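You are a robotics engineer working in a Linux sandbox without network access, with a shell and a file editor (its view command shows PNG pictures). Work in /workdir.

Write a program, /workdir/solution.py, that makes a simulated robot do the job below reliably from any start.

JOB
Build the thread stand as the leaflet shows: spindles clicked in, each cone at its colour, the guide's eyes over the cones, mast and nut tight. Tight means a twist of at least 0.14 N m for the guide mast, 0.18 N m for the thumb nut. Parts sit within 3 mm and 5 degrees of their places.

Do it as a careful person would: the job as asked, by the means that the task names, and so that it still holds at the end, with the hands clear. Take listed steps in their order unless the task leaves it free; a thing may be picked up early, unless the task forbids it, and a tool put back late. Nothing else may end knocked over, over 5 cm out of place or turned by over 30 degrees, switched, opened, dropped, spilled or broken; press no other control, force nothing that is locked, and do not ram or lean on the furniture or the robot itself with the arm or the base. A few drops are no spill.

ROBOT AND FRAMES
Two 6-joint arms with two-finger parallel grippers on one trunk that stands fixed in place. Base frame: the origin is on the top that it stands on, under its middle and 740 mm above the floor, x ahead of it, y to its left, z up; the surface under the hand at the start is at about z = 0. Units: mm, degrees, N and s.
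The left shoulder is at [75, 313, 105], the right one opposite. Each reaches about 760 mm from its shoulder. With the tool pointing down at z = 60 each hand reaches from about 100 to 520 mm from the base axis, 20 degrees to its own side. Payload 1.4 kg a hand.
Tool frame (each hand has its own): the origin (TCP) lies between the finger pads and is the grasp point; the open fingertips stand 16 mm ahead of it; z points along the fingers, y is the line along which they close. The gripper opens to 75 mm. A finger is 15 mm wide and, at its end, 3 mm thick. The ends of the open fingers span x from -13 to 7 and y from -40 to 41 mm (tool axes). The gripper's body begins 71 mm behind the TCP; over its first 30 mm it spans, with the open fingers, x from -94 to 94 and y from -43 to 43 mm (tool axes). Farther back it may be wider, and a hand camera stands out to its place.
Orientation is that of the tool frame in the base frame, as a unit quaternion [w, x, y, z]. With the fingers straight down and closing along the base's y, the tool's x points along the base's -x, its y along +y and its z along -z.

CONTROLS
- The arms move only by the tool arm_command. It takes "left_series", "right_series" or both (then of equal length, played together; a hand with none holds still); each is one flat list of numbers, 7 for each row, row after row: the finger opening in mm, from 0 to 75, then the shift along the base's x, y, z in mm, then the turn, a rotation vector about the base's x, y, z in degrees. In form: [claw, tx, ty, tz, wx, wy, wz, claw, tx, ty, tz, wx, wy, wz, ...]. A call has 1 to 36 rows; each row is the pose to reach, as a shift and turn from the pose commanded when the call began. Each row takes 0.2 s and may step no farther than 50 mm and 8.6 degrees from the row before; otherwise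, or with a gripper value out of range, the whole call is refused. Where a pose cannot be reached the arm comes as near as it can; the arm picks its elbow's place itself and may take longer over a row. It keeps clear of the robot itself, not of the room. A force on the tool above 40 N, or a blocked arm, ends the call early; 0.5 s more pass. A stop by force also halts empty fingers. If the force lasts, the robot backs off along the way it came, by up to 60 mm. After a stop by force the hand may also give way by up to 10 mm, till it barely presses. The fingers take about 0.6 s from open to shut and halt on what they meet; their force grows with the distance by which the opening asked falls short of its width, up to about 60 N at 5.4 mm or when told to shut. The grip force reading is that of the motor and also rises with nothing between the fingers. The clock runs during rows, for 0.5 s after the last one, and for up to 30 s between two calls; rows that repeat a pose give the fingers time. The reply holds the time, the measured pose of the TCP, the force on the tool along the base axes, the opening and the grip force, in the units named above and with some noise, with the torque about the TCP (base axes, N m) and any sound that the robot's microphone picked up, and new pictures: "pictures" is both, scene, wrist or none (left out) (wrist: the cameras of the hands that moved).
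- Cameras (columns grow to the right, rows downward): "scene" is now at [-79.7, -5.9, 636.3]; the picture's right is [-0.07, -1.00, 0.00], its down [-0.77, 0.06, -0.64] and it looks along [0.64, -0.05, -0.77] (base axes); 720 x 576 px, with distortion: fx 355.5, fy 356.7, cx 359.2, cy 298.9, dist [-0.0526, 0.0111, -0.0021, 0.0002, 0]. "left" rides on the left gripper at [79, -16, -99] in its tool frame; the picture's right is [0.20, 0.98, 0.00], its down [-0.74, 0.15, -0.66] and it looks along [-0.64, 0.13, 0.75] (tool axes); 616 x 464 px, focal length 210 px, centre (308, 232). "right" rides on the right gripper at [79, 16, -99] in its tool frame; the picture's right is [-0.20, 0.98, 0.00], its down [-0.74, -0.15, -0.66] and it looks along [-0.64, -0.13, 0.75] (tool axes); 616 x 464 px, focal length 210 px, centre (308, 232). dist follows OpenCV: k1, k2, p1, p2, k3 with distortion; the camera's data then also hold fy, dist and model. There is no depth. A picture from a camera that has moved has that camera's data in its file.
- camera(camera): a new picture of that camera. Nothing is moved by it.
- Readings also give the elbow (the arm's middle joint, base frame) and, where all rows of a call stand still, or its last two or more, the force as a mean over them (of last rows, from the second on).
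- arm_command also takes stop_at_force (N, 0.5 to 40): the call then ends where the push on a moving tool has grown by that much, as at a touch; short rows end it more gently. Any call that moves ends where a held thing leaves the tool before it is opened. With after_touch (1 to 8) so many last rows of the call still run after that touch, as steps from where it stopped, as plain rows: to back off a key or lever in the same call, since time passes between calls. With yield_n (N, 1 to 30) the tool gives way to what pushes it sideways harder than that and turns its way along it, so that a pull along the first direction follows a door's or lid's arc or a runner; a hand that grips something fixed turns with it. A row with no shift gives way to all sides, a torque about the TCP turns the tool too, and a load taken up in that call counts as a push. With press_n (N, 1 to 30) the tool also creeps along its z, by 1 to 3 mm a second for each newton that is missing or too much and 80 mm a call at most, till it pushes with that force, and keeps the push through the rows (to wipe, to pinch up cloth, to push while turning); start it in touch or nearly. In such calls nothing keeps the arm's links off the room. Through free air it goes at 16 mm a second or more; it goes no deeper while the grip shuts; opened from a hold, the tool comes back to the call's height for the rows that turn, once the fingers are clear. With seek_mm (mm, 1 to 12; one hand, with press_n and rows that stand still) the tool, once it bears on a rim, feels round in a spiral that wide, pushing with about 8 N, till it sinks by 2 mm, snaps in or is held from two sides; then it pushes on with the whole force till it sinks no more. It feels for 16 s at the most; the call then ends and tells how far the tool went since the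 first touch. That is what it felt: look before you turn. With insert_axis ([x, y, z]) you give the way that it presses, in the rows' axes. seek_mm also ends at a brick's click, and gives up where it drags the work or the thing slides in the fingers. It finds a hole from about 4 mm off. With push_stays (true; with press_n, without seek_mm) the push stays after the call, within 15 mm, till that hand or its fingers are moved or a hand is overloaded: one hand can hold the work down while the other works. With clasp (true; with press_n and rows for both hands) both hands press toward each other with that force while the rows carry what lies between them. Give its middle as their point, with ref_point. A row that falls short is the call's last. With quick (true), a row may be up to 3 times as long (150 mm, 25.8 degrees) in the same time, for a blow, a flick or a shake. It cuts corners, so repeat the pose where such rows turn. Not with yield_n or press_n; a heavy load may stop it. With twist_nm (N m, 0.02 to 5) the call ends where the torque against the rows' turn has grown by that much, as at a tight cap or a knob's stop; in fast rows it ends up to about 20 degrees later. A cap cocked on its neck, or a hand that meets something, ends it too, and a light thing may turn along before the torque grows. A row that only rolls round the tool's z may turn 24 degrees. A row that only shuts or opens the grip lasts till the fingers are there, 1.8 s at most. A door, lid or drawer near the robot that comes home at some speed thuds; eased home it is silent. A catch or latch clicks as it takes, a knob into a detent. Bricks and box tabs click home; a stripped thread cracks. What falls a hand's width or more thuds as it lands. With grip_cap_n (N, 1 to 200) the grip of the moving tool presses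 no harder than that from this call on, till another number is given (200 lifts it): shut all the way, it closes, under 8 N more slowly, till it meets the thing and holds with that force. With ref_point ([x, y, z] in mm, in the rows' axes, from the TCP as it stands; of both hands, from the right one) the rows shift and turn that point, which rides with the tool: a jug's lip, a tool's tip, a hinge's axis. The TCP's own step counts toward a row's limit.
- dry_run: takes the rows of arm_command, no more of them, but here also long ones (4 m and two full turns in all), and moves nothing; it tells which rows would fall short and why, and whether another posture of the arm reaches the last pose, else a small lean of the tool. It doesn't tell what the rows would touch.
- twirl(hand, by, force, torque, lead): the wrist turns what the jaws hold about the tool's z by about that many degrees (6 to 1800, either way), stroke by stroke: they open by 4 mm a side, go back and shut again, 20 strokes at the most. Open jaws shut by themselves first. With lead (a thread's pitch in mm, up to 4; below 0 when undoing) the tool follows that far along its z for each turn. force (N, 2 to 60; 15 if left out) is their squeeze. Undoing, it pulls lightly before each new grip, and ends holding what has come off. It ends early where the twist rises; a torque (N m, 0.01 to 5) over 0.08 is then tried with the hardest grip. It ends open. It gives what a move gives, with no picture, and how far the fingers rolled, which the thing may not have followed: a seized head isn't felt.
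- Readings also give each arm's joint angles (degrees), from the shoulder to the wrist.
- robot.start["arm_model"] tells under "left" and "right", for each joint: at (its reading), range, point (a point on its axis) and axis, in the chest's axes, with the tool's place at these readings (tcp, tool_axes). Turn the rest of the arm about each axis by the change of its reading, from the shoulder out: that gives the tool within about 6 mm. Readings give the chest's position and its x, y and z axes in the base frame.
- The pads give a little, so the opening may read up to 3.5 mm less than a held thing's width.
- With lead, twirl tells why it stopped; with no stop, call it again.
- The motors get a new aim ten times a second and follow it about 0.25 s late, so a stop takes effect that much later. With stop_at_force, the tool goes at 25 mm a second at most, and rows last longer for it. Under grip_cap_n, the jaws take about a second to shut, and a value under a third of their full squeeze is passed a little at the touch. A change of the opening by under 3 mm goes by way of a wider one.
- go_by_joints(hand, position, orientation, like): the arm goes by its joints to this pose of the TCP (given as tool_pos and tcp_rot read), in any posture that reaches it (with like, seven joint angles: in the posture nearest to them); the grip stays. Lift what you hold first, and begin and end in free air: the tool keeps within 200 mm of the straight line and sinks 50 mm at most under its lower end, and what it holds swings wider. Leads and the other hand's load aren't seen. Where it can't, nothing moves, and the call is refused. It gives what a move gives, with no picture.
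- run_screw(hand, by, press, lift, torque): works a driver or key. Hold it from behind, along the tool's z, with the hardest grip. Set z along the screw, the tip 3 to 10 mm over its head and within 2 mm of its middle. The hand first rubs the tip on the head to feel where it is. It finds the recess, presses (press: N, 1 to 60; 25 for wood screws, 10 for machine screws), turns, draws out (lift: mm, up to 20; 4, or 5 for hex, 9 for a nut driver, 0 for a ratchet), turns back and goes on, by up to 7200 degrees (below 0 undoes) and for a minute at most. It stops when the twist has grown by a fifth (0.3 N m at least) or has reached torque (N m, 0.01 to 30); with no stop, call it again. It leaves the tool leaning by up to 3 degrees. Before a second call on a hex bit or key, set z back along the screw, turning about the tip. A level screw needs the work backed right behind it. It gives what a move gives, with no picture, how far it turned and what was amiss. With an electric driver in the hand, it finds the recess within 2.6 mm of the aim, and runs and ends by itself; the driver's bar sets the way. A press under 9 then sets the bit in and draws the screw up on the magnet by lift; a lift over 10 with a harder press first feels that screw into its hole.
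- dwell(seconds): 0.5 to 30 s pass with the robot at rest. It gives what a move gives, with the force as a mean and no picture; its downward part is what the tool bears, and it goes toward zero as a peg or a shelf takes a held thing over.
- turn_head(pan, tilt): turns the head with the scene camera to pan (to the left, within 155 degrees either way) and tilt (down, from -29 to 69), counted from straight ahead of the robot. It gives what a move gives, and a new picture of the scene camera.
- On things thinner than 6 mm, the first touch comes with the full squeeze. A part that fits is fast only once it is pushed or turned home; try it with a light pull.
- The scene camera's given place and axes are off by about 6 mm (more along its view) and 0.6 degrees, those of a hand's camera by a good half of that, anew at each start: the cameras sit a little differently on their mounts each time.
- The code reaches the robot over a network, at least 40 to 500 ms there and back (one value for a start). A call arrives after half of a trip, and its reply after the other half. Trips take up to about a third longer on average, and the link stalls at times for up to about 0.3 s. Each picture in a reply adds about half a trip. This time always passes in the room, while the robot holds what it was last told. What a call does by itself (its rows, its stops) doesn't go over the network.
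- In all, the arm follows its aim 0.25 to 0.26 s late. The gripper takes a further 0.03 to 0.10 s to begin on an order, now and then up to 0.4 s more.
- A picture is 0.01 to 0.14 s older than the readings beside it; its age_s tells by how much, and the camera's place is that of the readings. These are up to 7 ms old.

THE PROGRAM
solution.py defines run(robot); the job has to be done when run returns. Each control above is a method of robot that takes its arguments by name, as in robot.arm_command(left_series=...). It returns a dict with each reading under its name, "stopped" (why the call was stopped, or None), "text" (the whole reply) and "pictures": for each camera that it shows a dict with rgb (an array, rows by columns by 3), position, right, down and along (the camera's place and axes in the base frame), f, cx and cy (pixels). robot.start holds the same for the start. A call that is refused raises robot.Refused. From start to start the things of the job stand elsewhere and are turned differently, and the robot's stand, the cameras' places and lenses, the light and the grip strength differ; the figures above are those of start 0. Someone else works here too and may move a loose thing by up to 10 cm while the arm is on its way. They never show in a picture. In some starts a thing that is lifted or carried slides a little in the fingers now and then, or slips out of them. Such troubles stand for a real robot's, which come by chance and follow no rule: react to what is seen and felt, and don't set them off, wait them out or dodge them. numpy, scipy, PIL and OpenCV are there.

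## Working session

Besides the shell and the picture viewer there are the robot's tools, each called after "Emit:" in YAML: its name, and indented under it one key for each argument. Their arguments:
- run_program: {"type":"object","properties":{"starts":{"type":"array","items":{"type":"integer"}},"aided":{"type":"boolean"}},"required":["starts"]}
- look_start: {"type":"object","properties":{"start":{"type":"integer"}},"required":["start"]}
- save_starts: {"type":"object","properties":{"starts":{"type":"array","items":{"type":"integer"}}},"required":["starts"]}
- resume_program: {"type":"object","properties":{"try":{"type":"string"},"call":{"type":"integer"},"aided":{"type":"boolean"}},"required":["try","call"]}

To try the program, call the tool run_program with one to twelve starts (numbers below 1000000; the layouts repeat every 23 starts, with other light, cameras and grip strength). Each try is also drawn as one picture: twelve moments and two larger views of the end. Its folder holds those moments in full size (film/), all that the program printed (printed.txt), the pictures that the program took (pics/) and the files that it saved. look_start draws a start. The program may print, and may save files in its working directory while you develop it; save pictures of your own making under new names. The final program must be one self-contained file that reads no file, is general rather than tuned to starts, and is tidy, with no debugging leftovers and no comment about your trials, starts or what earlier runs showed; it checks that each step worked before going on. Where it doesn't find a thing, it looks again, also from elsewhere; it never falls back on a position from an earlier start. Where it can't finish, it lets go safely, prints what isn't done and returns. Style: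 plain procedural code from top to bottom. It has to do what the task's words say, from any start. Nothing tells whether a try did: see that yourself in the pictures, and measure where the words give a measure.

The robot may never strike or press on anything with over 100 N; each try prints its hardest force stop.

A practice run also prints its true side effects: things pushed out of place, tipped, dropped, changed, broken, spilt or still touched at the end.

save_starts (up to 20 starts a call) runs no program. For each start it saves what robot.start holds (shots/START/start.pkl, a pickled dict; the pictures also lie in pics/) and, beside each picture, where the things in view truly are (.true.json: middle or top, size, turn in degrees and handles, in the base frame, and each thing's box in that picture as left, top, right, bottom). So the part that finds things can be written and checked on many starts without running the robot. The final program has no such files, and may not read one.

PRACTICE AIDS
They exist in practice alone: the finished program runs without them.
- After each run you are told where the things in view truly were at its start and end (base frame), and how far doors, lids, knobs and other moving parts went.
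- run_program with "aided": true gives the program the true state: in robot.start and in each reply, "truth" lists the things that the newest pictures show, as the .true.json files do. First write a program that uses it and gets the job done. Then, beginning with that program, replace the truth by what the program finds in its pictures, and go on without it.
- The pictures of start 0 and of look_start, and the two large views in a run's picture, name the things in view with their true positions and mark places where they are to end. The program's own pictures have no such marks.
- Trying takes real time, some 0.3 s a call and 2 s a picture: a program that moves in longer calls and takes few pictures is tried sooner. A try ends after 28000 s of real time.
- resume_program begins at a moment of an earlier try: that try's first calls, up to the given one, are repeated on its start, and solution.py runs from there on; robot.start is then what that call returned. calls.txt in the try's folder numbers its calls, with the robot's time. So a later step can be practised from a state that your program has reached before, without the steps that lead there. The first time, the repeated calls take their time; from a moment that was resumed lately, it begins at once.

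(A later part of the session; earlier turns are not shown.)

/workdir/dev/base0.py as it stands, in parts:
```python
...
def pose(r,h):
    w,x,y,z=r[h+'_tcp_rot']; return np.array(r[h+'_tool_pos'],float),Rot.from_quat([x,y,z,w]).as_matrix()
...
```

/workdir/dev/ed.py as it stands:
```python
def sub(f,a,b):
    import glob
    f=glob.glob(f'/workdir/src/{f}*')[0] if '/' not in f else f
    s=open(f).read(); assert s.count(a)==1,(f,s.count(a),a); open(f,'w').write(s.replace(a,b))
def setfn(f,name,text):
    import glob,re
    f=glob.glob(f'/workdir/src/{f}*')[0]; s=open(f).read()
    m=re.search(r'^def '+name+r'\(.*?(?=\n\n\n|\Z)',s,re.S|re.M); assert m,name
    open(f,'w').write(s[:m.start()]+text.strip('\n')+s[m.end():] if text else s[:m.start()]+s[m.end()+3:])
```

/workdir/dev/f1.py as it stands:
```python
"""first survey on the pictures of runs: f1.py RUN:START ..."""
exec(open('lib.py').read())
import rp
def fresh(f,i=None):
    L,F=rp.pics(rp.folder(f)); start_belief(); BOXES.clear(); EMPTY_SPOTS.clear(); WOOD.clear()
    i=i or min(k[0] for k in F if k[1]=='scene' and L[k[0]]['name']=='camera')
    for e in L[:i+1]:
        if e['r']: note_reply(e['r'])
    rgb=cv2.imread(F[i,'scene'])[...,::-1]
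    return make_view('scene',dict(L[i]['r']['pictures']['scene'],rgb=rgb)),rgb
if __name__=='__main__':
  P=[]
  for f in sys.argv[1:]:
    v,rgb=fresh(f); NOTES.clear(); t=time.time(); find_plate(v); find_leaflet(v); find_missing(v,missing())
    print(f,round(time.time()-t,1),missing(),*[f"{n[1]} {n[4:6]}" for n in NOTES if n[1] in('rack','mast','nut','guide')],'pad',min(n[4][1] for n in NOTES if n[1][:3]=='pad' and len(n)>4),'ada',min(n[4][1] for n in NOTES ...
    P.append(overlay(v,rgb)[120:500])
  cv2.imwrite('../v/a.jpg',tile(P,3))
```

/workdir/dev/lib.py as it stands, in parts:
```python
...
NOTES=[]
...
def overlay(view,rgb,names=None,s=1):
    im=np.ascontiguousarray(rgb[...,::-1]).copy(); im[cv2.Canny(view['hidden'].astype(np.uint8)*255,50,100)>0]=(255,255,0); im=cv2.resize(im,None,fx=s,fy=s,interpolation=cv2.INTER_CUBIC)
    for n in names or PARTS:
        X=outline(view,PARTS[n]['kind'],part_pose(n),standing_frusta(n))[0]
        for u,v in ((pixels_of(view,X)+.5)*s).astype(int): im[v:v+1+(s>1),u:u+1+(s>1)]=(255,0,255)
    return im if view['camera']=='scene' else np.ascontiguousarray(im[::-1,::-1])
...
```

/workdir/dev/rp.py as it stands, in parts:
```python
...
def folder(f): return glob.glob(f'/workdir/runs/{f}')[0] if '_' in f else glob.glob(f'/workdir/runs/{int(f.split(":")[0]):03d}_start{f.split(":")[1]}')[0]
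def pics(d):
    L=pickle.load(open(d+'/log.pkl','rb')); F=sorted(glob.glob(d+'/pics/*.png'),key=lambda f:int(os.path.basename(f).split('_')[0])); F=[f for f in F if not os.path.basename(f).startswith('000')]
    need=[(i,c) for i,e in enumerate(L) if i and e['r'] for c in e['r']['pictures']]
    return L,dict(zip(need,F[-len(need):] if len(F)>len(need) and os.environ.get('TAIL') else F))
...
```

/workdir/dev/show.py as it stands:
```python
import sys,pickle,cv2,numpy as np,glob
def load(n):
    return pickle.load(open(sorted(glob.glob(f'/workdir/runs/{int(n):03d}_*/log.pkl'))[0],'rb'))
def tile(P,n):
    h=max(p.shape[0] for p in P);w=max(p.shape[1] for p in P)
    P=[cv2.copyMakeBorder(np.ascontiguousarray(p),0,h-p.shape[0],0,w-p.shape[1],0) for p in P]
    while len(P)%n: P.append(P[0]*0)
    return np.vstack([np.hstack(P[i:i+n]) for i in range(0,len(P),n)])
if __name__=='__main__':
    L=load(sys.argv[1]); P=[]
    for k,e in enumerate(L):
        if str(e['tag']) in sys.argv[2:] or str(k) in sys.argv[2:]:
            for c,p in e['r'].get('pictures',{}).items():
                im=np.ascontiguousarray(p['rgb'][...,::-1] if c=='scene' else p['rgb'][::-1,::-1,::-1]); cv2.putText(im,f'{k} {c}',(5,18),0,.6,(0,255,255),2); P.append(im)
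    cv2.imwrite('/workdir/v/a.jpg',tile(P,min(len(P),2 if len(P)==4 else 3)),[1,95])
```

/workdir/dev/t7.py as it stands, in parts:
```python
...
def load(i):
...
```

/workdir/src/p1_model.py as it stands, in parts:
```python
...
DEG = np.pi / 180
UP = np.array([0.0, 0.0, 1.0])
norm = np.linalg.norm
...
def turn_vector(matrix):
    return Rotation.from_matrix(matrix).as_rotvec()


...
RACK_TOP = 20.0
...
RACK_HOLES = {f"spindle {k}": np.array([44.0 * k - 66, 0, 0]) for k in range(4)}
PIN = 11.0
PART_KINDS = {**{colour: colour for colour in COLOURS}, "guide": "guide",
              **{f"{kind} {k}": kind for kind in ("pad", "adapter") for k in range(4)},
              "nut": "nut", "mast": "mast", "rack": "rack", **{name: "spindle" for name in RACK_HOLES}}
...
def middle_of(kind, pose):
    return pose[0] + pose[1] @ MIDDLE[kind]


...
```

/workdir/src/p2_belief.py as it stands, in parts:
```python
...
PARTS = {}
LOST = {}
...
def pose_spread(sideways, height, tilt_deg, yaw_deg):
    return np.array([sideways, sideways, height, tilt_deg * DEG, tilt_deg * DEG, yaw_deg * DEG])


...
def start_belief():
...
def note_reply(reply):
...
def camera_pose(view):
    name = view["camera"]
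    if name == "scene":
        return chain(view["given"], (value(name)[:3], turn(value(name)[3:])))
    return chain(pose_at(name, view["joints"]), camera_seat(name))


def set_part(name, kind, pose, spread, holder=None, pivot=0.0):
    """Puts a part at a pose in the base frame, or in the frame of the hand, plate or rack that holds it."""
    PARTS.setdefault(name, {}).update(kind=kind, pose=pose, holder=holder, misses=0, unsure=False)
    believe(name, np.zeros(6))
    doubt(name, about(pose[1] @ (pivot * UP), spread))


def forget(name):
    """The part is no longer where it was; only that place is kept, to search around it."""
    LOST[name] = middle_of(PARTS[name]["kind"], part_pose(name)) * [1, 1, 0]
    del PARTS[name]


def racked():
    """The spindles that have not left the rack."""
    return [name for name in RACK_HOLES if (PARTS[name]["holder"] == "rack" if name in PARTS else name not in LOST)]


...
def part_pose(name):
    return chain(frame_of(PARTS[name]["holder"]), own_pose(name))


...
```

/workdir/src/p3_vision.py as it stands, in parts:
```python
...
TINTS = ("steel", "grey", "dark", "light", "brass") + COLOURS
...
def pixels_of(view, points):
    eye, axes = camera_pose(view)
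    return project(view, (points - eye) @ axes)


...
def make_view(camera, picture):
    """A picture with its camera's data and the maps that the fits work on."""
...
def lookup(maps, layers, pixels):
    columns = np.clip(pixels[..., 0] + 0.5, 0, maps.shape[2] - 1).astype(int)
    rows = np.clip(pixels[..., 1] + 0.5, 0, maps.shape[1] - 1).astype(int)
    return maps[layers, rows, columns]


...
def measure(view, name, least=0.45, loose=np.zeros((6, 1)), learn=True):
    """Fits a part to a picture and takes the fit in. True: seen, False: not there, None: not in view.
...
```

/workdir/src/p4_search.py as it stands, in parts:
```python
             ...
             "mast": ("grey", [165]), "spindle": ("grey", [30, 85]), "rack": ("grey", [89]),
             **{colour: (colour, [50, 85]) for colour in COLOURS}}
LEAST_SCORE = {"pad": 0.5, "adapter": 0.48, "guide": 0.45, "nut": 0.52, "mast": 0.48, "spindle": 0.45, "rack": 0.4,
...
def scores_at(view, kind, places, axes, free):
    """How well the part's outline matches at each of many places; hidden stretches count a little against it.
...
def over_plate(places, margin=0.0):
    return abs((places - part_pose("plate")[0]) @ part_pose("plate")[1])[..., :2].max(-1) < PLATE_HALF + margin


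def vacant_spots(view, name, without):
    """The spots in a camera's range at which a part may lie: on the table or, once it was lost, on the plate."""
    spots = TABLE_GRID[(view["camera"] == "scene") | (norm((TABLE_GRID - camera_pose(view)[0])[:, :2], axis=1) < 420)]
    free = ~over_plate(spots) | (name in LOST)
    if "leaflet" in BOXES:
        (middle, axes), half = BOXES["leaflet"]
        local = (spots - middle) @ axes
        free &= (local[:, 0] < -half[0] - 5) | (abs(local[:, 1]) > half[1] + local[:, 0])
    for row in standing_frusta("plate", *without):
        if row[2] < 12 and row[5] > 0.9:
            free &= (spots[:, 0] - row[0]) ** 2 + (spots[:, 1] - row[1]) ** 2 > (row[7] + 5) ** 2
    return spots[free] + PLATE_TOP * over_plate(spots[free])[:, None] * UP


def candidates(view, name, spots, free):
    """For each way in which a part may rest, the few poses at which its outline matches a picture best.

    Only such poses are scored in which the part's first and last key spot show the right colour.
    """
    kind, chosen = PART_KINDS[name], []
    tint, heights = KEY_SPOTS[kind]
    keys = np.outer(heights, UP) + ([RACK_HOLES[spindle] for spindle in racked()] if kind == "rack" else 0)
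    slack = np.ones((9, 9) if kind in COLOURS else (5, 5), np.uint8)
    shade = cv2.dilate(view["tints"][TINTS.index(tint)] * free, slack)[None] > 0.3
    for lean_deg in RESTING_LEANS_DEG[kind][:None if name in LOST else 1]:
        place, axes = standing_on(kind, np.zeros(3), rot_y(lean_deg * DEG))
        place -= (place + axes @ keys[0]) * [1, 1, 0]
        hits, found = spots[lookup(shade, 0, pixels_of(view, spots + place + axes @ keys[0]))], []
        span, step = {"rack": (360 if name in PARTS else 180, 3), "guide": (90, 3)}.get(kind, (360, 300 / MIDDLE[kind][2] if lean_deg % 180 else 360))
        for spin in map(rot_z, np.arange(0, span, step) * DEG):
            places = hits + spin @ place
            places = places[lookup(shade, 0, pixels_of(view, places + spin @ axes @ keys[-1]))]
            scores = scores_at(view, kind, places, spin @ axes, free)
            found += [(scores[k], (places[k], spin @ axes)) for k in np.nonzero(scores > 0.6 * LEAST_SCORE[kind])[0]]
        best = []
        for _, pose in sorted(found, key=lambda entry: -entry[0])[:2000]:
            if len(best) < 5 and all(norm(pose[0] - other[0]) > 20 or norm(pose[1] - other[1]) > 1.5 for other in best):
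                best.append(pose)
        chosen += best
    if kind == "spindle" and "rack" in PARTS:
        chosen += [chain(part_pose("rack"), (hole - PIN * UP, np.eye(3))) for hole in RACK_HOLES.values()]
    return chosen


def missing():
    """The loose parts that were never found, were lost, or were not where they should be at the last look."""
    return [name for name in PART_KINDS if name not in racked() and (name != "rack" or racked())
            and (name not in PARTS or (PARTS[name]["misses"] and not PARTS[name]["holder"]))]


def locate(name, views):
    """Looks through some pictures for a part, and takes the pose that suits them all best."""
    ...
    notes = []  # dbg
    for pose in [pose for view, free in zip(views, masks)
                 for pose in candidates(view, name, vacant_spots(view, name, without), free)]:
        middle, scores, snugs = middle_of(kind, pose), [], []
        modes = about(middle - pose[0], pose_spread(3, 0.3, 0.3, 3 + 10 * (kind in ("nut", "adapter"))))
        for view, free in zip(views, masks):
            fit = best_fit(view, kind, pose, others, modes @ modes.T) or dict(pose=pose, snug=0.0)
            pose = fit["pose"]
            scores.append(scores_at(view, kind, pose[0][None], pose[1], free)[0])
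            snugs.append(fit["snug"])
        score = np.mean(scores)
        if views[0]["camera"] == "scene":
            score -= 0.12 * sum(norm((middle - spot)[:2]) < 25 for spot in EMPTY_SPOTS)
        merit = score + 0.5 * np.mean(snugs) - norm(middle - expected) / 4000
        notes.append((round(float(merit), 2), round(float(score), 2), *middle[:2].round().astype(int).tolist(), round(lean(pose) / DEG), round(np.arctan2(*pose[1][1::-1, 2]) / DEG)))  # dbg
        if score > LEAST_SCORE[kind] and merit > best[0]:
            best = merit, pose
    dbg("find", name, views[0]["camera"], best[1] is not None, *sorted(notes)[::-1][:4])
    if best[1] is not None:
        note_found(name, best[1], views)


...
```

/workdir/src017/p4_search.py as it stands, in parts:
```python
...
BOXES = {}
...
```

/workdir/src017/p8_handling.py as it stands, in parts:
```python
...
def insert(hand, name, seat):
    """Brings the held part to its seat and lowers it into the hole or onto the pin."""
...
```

```bash
cd /workdir/dev; cat >> lib.py <<'E'
def load_at(f,i):
    """belief of the last saved state at or before call i"""
    import rp
    d=rp.folder(f); n=max(k for k in (int(x.split('_')[-1][:-4]) for x in glob.glob(d+'/state_*.pkl')) if k<=i); S=pickle.load(open(f'{d}/state_{n}.pkl','rb'))
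    start_belief(); EMPTY_SPOTS.clear(); row=S.pop('RACK_HOLES',None)
    for k,v in S.items():
        if k in globals(): globals()[k].clear(); (globals()[k].extend if isinstance(v,list) else globals()[k].update)(v)
    if row is not None:
        for p in PARTS.values(): p['unsure']=False
        (m,ax),_=BOXES.pop('rack'); set_part('rack','rack',(np.r_[m[:2],RACK_TOP],ax),pose_spread(3,.1,.1,2))
        for s in RACK_HOLES:
            if not PARTS[s].get('handled'): set_part(s,'spindle',(RACK_HOLES[s]-PIN*UP,np.eye(3)),pose_spread(.3,.2,.2,0),'rack',PIN)
    global LOG,FILES,AT
    LOG,FILES=rp.pics(d); AT=n
def view_at(i):
    global AT
    for e in LOG[AT+1:i+1]:
        if e['r']: note_reply(e['r'])
    AT=i; c=next(iter(LOG[i]['r']['pictures'])); rgb=cv2.imread(FILES[i,c])[...,::-1]
    v=make_view(c,dict(LOG[i]['r']['pictures'][c],rgb=rgb)); v['raw']=rgb; return v
def zoom(v,name,size=400,s=2):
    im=overlay(v,v['raw'],[name] if name in PARTS else ['plate'],s); c=pixels_of(v,middle_of(PART_KINDS[name],part_pose(name)) if name in PARTS else LOST[name])*s
    if v['camera']!='scene': c=np.array(im.shape[1::-1])-c
    return cv2.getRectSubPix(im,(size,size),tuple(map(float,np.clip(c,0,im.shape[1::-1]))))
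E
cat > f2.py <<'E'
"""lost part search: f2.py RUN:START name idx[+idx]..."""
exec(open('lib.py').read())
name=sys.argv[2]; P=[]
for a in sys.argv[3:]:
    I=list(map(int,a.split('+'))); load_at(sys.argv[1],I[0]); NOTES.clear()
    n=name if name in PARTS or name in LOST else next(k for k,p in PARTS.items() if p['kind']==name and p.get('handled') and not p['holder'])
    if n in PARTS: forget(n)
    V=[]
    for i in I:
        V.append(view_at(i))
        for o in PARTS:
            if o not in racked(): measure(V[-1],o); PARTS[o]['misses']=0
    t=time.time(); locate(n,V); print(a,round(time.time()-t,1),*NOTES[0][2:],part_pose(n)[0].round(1) if n in PARTS else None,[v.get('fits',{}).get(n) for v in V])
    P+=[zoom(v,n) for v in V]
cv2.imwrite('../v/a.jpg',tile(P,4))
E
export OMP_NUM_THREADS=1 OPENBLAS_NUM_THREADS=1; python3 f2.py 17:47 spindle 859 860 861 923 931 & python3 f2.py 17:54 spindle 645 648 649; wait; python3 f2.py 17:63 nut 657 661 668 661+668 684 688 695
```

```text
645 1.1 left True (0.88, 0.57, 559, -88, 90, -92) (0.86, 0.57, 559, -67, 90, -89) (0.86, 0.54, 559, -46, 90, -93) (0.82, 0.51, 565, -25, 90, -92) [563.3 -38.6   6. ] ['0.79/0.58/1.0/0.5']
648 1.6 scene True (0.98, 0.55, 355, 135, 90, 151) (0.84, 0.52, 607, 137, 90, -94) (0.8, 0.49, 578, -27, 90, 86) (0.77, 0.49, 580, -19, 90, -95) [399.8 110.6   6. ] ['0.87/0.54/1.0/0.0']
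649 1.6 scene True (0.98, 0.54, 355, 135, 90, 151) (0.83, 0.52, 607, 137, 90, -94) (0.82, 0.49, 578, -30, 90, 86) (0.8, 0.53, 240, -90, 90, 89) [399.8 110.8   6. ] ['0.89/0.55/1.0/0.0']
859 1.4 scene True (1.13, 0.67, 267, 254, 90, -37) (1.07, 0.6, 270, 252, 90, 142) (0.93, 0.6, 559, 11, 90, -94) (0.88, 0.59, 560, 9, 90, 86) [226.1 285.8   6. ] ['0.95/0.68/1.0/0.0']
860 1.4 scene True (1.12, 0.66, 267, 254, 90, -37) (1.07, 0.6, 270, 252, 90, 142) (0.93, 0.61, 559, 11, 90, -94) (0.9, 0.59, 560, 9, 90, 86) [226.1 285.7   6. ] ['0.95/0.69/1.0/0.0']
861 1.3 scene True (1.1, 0.66, 270, 254, 90, -37) (1.06, 0.61, 270, 252, 90, 142) (0.95, 0.63, 569, 111, 90, 86) (0.92, 0.6, 562, -1, 90, -94) [228.4 285.7   6. ] ['0.92/0.70/1.0/0.1']
923 0.8 left True (1.03, 0.64, 250, 83, 90, -90) (1.02, 0.64, 251, 72, 90, 89) (0.86, 0.58, 264, 248, 90, -38) (0.85, 0.56, 264, 249, 90, 142) [241.2 125.8  19.5] ['0.52/0.60/1.0/1.6']
931 1.3 left True (0.81, 0.52, 247, 53, 90, -91) (0.79, 0.51, 247, 80, 90, -91) (0.77, 0.49, 245, 45, 90, 89) (0.71, 0.48, 350, 154, 90, -1) [249.4 107.4   4.3] ['0.64/0.52/1.0/0.4']
657 0.3 scene True (1.13, 0.75, 311, -275, 90, 162) (1.07, 0.72, 311, -275, 62, 151) (1.05, 0.73, 308, -274, 62, 77) (1.05, 0.72, 306, -272, 0, -171) [ 321.7 -277.9   15.1] ['0.79/0.77/1.0/0.1']
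661 0.6 right True (1.09, 0.73, 311, -275, 90, 160) (1.08, 0.72, 310, -271, 62, -144) (1.02, 0.68, 309, -276, 62, 128) (0.87, 0.57, 310, -271, 90, -151) [ 323.1 -279.3   15.1] ['0.75/0.74/1.0/0.1']
668 0.6 right True (1.17, 0.77, 315, -273, 90, 163) (1.04, 0.7, 308, -269, 90, -117) (0.92, 0.62, 311, -273, 62, -161) (0.91, 0.56, 307, -274, 62, 17) [ 324.  -277.5   15.1] ['0.84/0.77/1.0/0.1']
661+668 1.9 right True (1.14, 0.75, 315, -273, 90, 163) (1.14, 0.75, 311, -275, 90, 163) (1.06, 0.7, 311, -273, 62, -162) (1.01, 0.67, 311, -270, 62, -160) [ 324.2 -277.5   15.1] ['0.72/0.76/1.0/0.3', '0.84/0.78/1.0/1.0']
684 0.2 scene True (1.14, 0.74, 384, -288, 62, 121) (1.1, 0.69, 380, -281, 90, -73) (1.02, 0.67, 383, -287, 90, 149) (1.02, 0.63, 383, -282, 62, -157) [ 388.1 -295.9    7.8] ['0.85/0.81/1.0/0.1']
688 0.5 right True (1.04, 0.66, 387, -287, 180, 60) (0.68, 0.41, 377, -286, 62, 86) (0.65, 0.44, 378, -285, 62, -92) (0.61, 0.36, 378, -289, 90, 132) [ 385.7 -287.    24. ] ['0.76/0.71/1.0/0.3']
695 0.4 right True (1.07, 0.69, 387, -287, 180, 166) (0.63, 0.43, 379, -292, 62, 108) (0.62, 0.41, 378, -288, 62, -75) (0.56, 0.37, 375, -292, 90, -12) [ 386.9 -288.1   24. ] ['0.77/0.72/1.0/0.6']
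```

View /workdir/v/a.jpg

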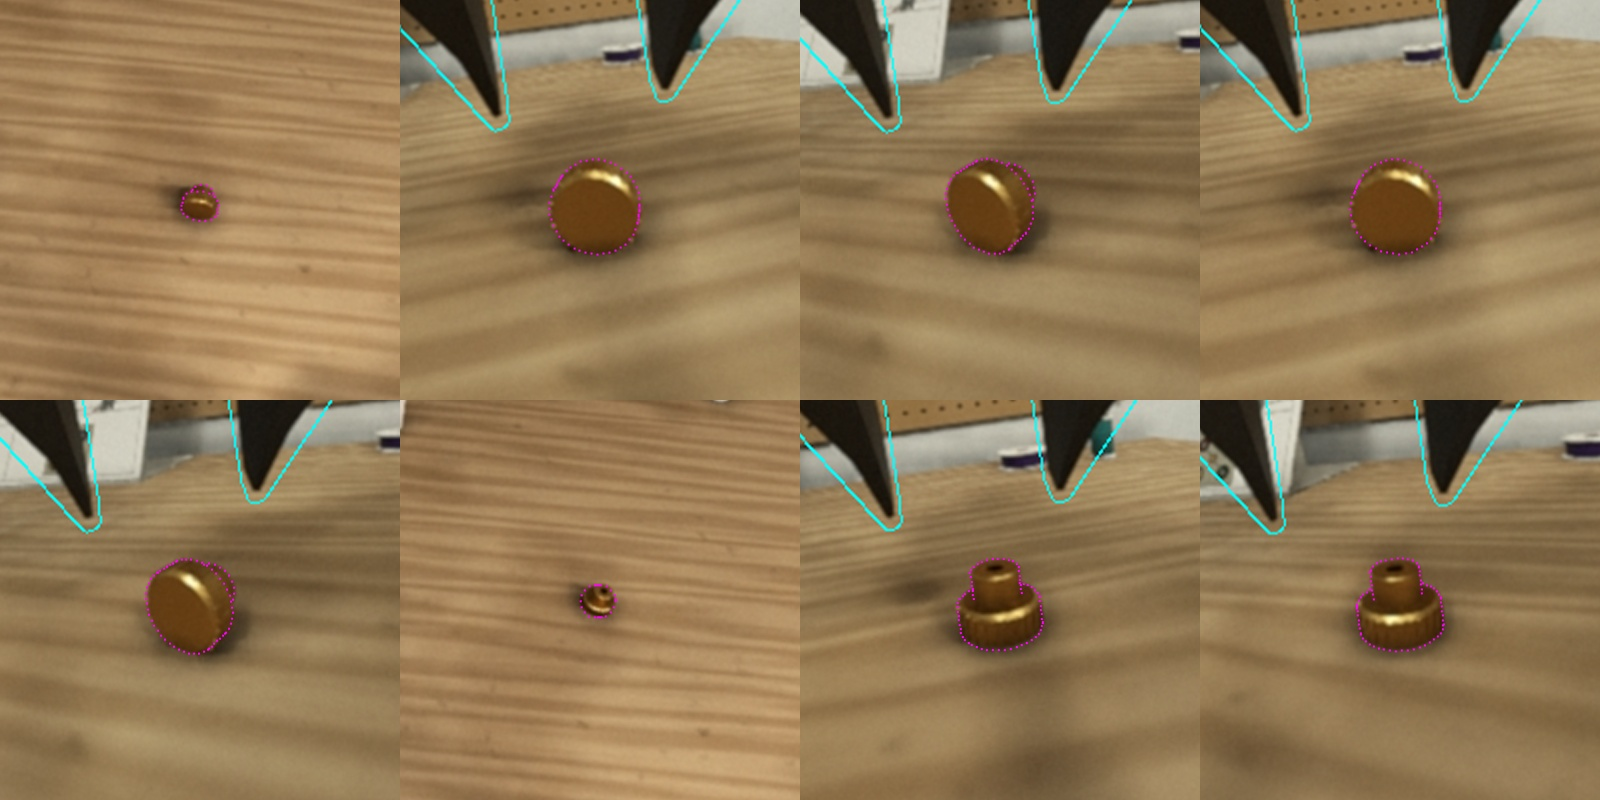

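```bash
cd /workdir/dev; cat > /tmp/t.py <<'E'
exec(open('lib.py').read())
import rp
P=[]
for f,I in (('17:47',(859,862)),('17:54',(648,651))):
    load_at(f,I[0]); i0=min(k[0] for k in FILES if k[1]=='scene' and LOG[k[0]]['name']=='camera'); AT=i0; v0=view_at(i0)
    for i in I:
        AT=i; v=view_at(i); print(f,i,LOG[i]['name'],LOG[i]['args'],v['given'][0]-v0['given'][0],turn_vector(v['given'][1]@v0['given'][1].T)/DEG)
        P.append(cv2.cvtColor(np.uint8(np.clip(norm(v['tones']-v0['tones'],axis=2)*600,0,255)),cv2.COLOR_GRAY2BGR))
    for i in range(I[0]-1,I[0]+8): print(i,LOG[i]['name'],LOG[i]['args'] if LOG[i]['name']=='turn_head' else '',LOG[i]['r'].get('head pan, tilt'),end='; ')
    AT=I[0]+7; v=view_at(AT); P[-1]=cv2.cvtColor(np.uint8(np.clip(norm(v['tones']-v0['tones'],axis=2)*600,0,255)),cv2.COLOR_GRAY2BGR)
cv2.imwrite('../v/a.jpg',tile(P,2))
E
python3 /tmp/t.py; ECHO=1 python3 f1.py 17:58 | grep blue
```

```text
17:47 859 turn_head {'pan': 5, 'tilt': 55} [0. 0. 0.] [0. 0. 0.]
17:47 862 camera {'camera': 'scene'} [-9.8 31.1  0. ] [ 0.   -0.   24.97]
858 go_by_joints  [5.1, 54.9]; 859 turn_head {'pan': 5, 'tilt': 55} [5.1, 54.9]; 860 camera  None; 861 turn_head {'pan': 30, 'tilt': 55} [30.0, 54.9]; 862 camera  None; 863 turn_head {'pan': -20, 'tilt': 55} [-20.0, 54.9]; 864 camera  None; 865 turn_head {'pan': 5, 'tilt': 55} [4.9, 54.9]; 866 camera  None; 17:54 648 turn_head {'pan': 5, 'tilt': 55} [0. 0. 0.] [0. 0. 0.]
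17:54 651 camera {'camera': 'scene'} [-9.8 31.2  0. ] [ 0.   -0.   24.97]
647 go_by_joints  [5.0, 54.9]; 648 turn_head {'pan': 5, 'tilt': 55} [5.0, 54.9]; 649 camera  None; 650 turn_head {'pan': 30, 'tilt': 55} [30.0, 54.9]; 651 camera  None; 652 turn_head {'pan': -20, 'tilt': 55} [-20.1, 54.9]; 653 camera  None; 654 turn_head {'pan': 5, 'tilt': 55} [4.9, 54.9]; 655 camera  None; find blue scene False
17:58 6.2 ['blue'] guide ((1.14, 0.75, 327, -230, 0, 126), (0.38, 0.27, 564, 340, 0, -179)) nut ((1.08, 0.7, 189, -251, 0, 48),) mast ((0.94, 0.64, 234, -395, 0, 174), (0.68, 0.47, 252, -416, 0, 78)) rack ((0.83, 0.54, 436, 280, 0, 124), (0.63, 0.41, 427, 234, 0, 80)) pad 0.7 ada 0.79 0.74/0.55/1.0/0.2
```

View /workdir/v/a.jpg

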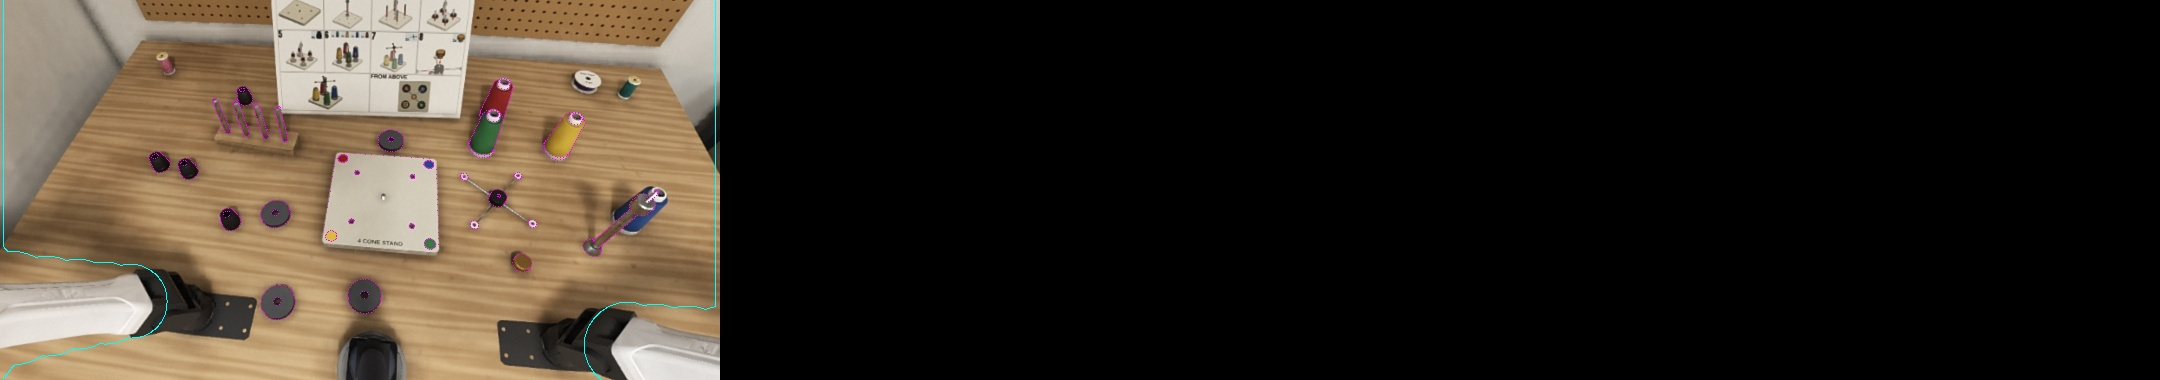

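```bash
cd /workdir/dev; python3 /tmp/t.py >/dev/null
```

```text
(no output)
```

View /workdir/v/a.jpg

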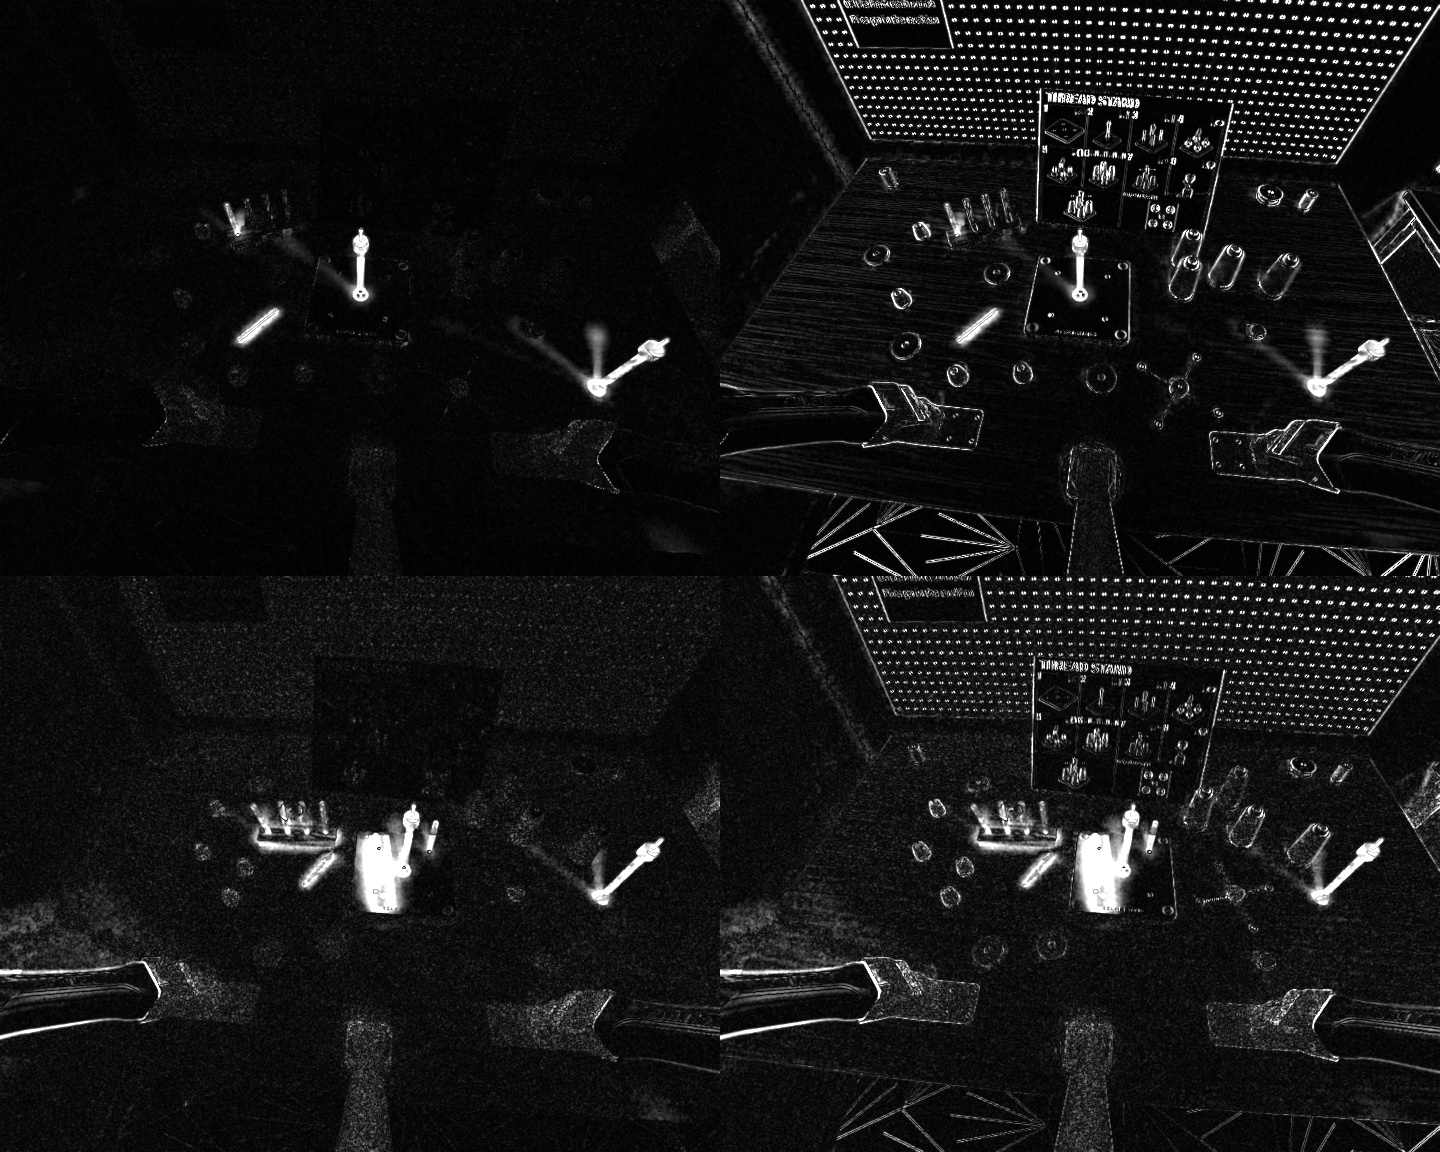

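```bash
cd /workdir/dev; cat > /tmp/e4.py <<'E'
import sys; sys.path.insert(0,'/workdir/dev')
from ed import *
sub('p4','(colour, [50, 85])','(colour, [40])')
sub('p4','''    free = ~over_plate(spots) | (name in LOST)
''','''    free = ~over_plate(spots, 8) | (over_plate(spots, -8) & (name in LOST))
''')
sub('p4','-half[0] - 5)','-half[0] - 18)')
sub('p4','''        if views[0]["camera"] == "scene":
            score -= 0.12 * sum(norm((middle - spot)[:2]) < 25 for spot in EMPTY_SPOTS)
''','''        if len(views) == 1:
            score -= 0.1 * sum(norm((middle - spot)[:2]) < 30 for spot in EMPTY_SPOTS)
''')
sub('p4','''            scores.append(scores_at(view, kind, pose[0][None], pose[1], free)[0])
''','''            scores.append(scores_at(view, kind, pose[0][None], pose[1], free)[0]
                          - (0.2 * one_sidedness(view, pose) if kind == "spindle" else 0))
''')
sub('p4','''def missing():''','''def one_sidedness(view, pose):
    """How unlike the two sides of a supposed spindle look, from 0 to 1; if they differ, it is rather the edge of something."""
    axis = pose[0] + np.outer(np.arange(10, 100, 8), pose[1][:, 2])
    across = np.cross(pose[1][:, 2], pose[0] - camera_pose(view)[0])
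    sides = pixels_of(view, axis + np.outer([-14, 14], across / norm(across))[:, None])
    return np.ptp(lookup(view["tints"], TINTS.index("grey"), sides).mean(1))


def missing():''')
sub('p4','if len(best) < 5 and','if len(best) < (20 if kind == "spindle" else 5) and')
E
python3 /tmp/e4.py; export OMP_NUM_THREADS=1 OPENBLAS_NUM_THREADS=1; python3 f2.py 17:54 spindle 645 648 649 651 653 &  python3 f2.py 17:47 spindle 859 861 863 923 931 ; wait; python3 f1.py 17:58 | cut -c1-30
```

```text
859 1.6 scene True (1.13, 0.67, 267, 254, 90, -37) (1.07, 0.6, 270, 252, 90, 142) (0.83, 0.64, 620, -720, 90, -46) (0.75, 0.6, 639, -727, 90, -46) [226.1 285.8   6. ] ['0.95/0.68/1.0/0.0']
861 1.7 scene True (1.1, 0.66, 270, 254, 90, -37) (1.06, 0.61, 270, 252, 90, 142) (0.84, 0.49, 288, 239, 90, -37) (0.68, 0.33, 476, 90, 90, 87) [228.4 285.7   6. ] ['0.92/0.70/1.0/0.1']
863 1.3 scene True (1.04, 0.61, 270, 251, 90, -37) (0.94, 0.55, 267, 252, 90, 143) (0.83, 0.65, 605, -711, 90, -45) (0.79, 0.63, 621, -727, 90, -46) [227.1 286.    6. ] ['0.91/0.60/1.0/0.1']
923 1.3 left True (0.86, 0.58, 264, 248, 90, -38) (0.85, 0.56, 264, 249, 90, 142) (0.81, 0.6, 281, 253, 90, 144) (0.76, 0.52, 251, 262, 90, 142) [220.1 282.3   6. ] ['0.59/0.61/1.0/0.3']
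931 1.5 left False (0.46, 0.26, 469, 125, 90, -90) (0.45, 0.28, 469, 92, 90, -91) (0.4, 0.24, 442, 101, 90, -90) (0.38, 0.22, 441, 99, 90, 90) None [None]
645 1.4 left True (1.06, 0.61, 353, 136, 90, -29) (1.04, 0.61, 358, 132, 90, 151) (0.68, 0.37, 559, -88, 90, -92) (0.66, 0.37, 559, -67, 90, -89) [306.4 160.3   6. ] ['0.91/0.69/0.7/0.1']
648 1.9 scene True (0.98, 0.55, 355, 135, 90, 151) (0.97, 0.54, 351, 135, 90, -29) (0.73, 0.35, 397, -17, 90, -173) (0.71, 0.36, 473, -15, 90, 87) [399.8 110.6   6. ] ['0.87/0.54/1.0/0.0']
649 1.9 scene True (0.98, 0.54, 355, 135, 90, 151) (0.96, 0.52, 350, 139, 90, -30) (0.67, 0.35, 473, -18, 90, 86) (0.65, 0.39, 466, 3, 90, 99) [399.8 110.8   6. ] ['0.89/0.55/1.0/0.0']
651 1.9 scene True (0.94, 0.54, 353, 133, 90, -31) (0.89, 0.49, 355, 135, 90, 150) (0.72, 0.43, 382, -9, 90, 180) (0.68, 0.38, 395, -18, 90, 7) [311.  159.2   6. ] ['0.80/0.60/1.0/0.1']
653 0.9 scene True (0.94, 0.54, 355, 135, 90, 152) (0.94, 0.52, 357, 132, 90, -29) (0.61, 0.37, 472, 3, 90, 101) (0.58, 0.3, 308, -39, 90, 6) [402.3 108.9   6. ] ['0.81/0.55/1.0/0.0']
17:58 6.1 [] guide ((1.14, 0.7
```

```bash
cd /workdir/runs; for s in 49 52 55 58 65 68; do echo "== $s $(grep 'PLACED guide' 017_start$s/dbg.txt | tail -1 | cut -c1-80) :: $(awk '/PLAN nut/{f=1} f&&/height/{printf "%s ",$NF}' 017_start$s/dbg.txt | cut -c1-120)"; done; for s in 52 55; do grep -A14 -E "PLAN (red|blue)" 017_start$s/dbg.txt >/dev/null; awk '/PLAN (red|blue|green|yellow)/{print; f=1} f&&/down|PLACED/{print} /PLACED/{f=0}' 017_start$s/dbg.txt | cut -c1-120; done; awk '/PLAN red/{f=1} f{print} /PLACED/{f=0}' 017_start52/dbg.txt | tail -14 | cut -c1-170
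```

```text
== 49 [966] PLACED guide True True [0.02 0.07 1.21] 0.44 -0.36 :: 1.23 1.01 0.96 0.96 0.93 0.92 0.92 0.94 0.94 0.93 -0.26 -0.43 -0.46 -0.62 -0.59 -0.58 -0.57 -0.60 -0.59 -0.58 -0.58 -0.5
== 52 [659] PLACED guide True True [-0.17  0.53  0.39] 0.11 -1.94 :: -2.04 -2.01 -1.98 -1.99 -1.98 -1.99 -2.00 -2.01 -2.02 -2.02 -2.01 -1.99 -2.00 -1.98 -1.98 -1.98 -1.98 -1.98 -1.98 -1.98 
== 55 [698] PLACED guide True True [-0.02 -0.35  0.43] 0.27 0.77 :: 0.57 0.66 0.68 0.67 0.66 0.65 0.63 0.61 0.59 0.58 0.54 0.53 0.52 0.50 0.48 0.47 0.47 0.46 0.47 0.45 0.44 0.42 0.41 0.39 
== 58 [666] PLACED guide True True [-0.12 -0.22  0.01] 0.93 0.35 :: 0.62 0.61 0.65 0.64 0.65 0.64 0.63 0.63 0.63 0.65 0.66 0.60 0.54 0.50 0.47 0.44 0.42 0.41 0.40 0.38 0.37 0.35 0.35 0.34 
== 65 [901] PLACED guide True True [0.39 0.18 0.44] 0.77 1.12 :: 0.88 0.76 0.69 0.66 0.64 0.62 0.60 0.56 0.57 0.56 0.61 0.63 0.65 0.63 0.65 0.66 0.66 0.66 0.66 0.66 0.66 0.66 0.65 0.62 
== 68 [1867] PLACED guide True True [ 0.48 -0.17  0.71] 0.07 0.86 :: 0.98 0.97 0.97 0.95 0.98 0.97 0.97 0.96 0.96 0.98 0.96 0.98 0.97 0.98 0.98 0.97 0.92 0.92 0.91 0.91 0.90 0.89 0.89 0.88 
[466] PLAN red left 1.28 50.00 [ 371.08 -130.93    0.03] [56. 56. 10.]
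[492]   down [-1.17 -0.65  0.17] [-0.3  1.3  0.8]
[495] PLACED red True True [-1.2   0.49  0.57] 0.17 -15.35
[496] PLAN yellow right 1.57 50.00 [ 483.56 -221.31    0.02] [-56.  56.  10.]
[518] PLAN yellow right 1.56 50.00 [ 477.71 -219.09   -0.  ] [-56.  56.  10.]
[543]   down [ 0.62 -1.18 -0.5 ] [-0.2  0.9  0.4]
[546] PLACED yellow True True [-1.03 -1.16 -0.87] 0.58 -16.31
[547] PLAN blue right 0.54 50.00 [ 317.08 -225.41    0.04] [ 56. -56.  10.]
[570]   down [ 2.13 -0.23  0.08] [-0.2 -0.3 -0.8]
[573] PLACED blue True True [ 0.26 -0.49 -0.06] 0.19 -30.82
[574] PLAN green right 0.17 40.00 [397.7  -27.58   0.03] [-56. -56.  10.]
[598]   down [-1.27  0.67  0.38] [-0.5  0.6  0.5]
[601] PLACED green True True [-0.88  1.56 -0.3 ] 0.97 16.16
[546] PLAN blue right 0.88 50.00 [ 375.94 -408.59   -0.02] [ 56. -56.  10.]
[573]   down [-0.31  0.68  0.33] [ 0.6 -0.3  0.7]
[576] PLACED blue True True [-0.8  -0.16  0.45] 0.31 -15.40
[577] PLAN red left 2.61 70.00 [ 440.73 -289.54    0.01] [56. 56. 10.]
[606]   down [ 1.35 -0.45  0.6 ] [-1.   0.1 -0.6]
[609] PLACED red True True [-0.82  0.79  0.07] 0.20 -15.01
[610] PLAN green right 0.13 40.00 [ 526.93 -230.05   -0.01] [-56. -56.  10.]
[637]   down [ 0.82 -0.34  0.09] [-0.7 -0.1  1.6]
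[640] PLACED green True True [0.22 0.23 0.2 ] 1.32 29.35
[641] PLAN yellow right 0.73 50.00 [ 471.12 -426.36    0.05] [-56.  56.  10.]
[662]   down [ 0.22 -0.57  0.08] [ 0.4 -0.2  1.2]
[665] PLACED yellow True True [-0.39  0.59  0.76] 0.37 30.07
[484]    miss [ 3.   -3.73 -0.02] [-0.74 -0.58 -0.61]
[485]    miss [-1.58 -1.12 -0.28] [-0.18 -0.19 -0.27]
[486]   lowered [-1.46  0.14 -8.68] [ 0.3  0.2 -0.5]
[487]   look left red:Y(0.77/0.49/0.8/0.3) plate:?() pad 2:?() adapter 1:Y(0.82/0.78/0.3/0.6) spindle 0:?()
[487]   held 41.50 [ 0.03 -0.03 -0.02  0.03  0.04 -0.02]
[487]   lowered [-2.5   0.51 -8.68] 0.35
[489]   look left red:Y(0.78/0.46/0.8/0.1) plate:Y(1.00/0.83/0.2/0.8)
[489]   held 41.50 [ 0.01  0.01 -0.01  0.02 -0.02  0.02]
[489]    miss [2.75 0.06 1.06] [ 0.14 -0.63 -0.2 ]
[490]    miss [1.23 0.25 0.63] [ 0.12 -0.5  -0.21]
[491]    miss [ 0.02  0.1  -1.5 ] [0.   0.35 0.18]
[492]   down [-1.17 -0.65  0.17] [-0.3  1.3  0.8]
[495]   look left plate:?() red:Y(0.84/0.63/0.7/1.9)
[495] PLACED red True True [-1.2   0.49  0.57] 0.17 -15.35
```

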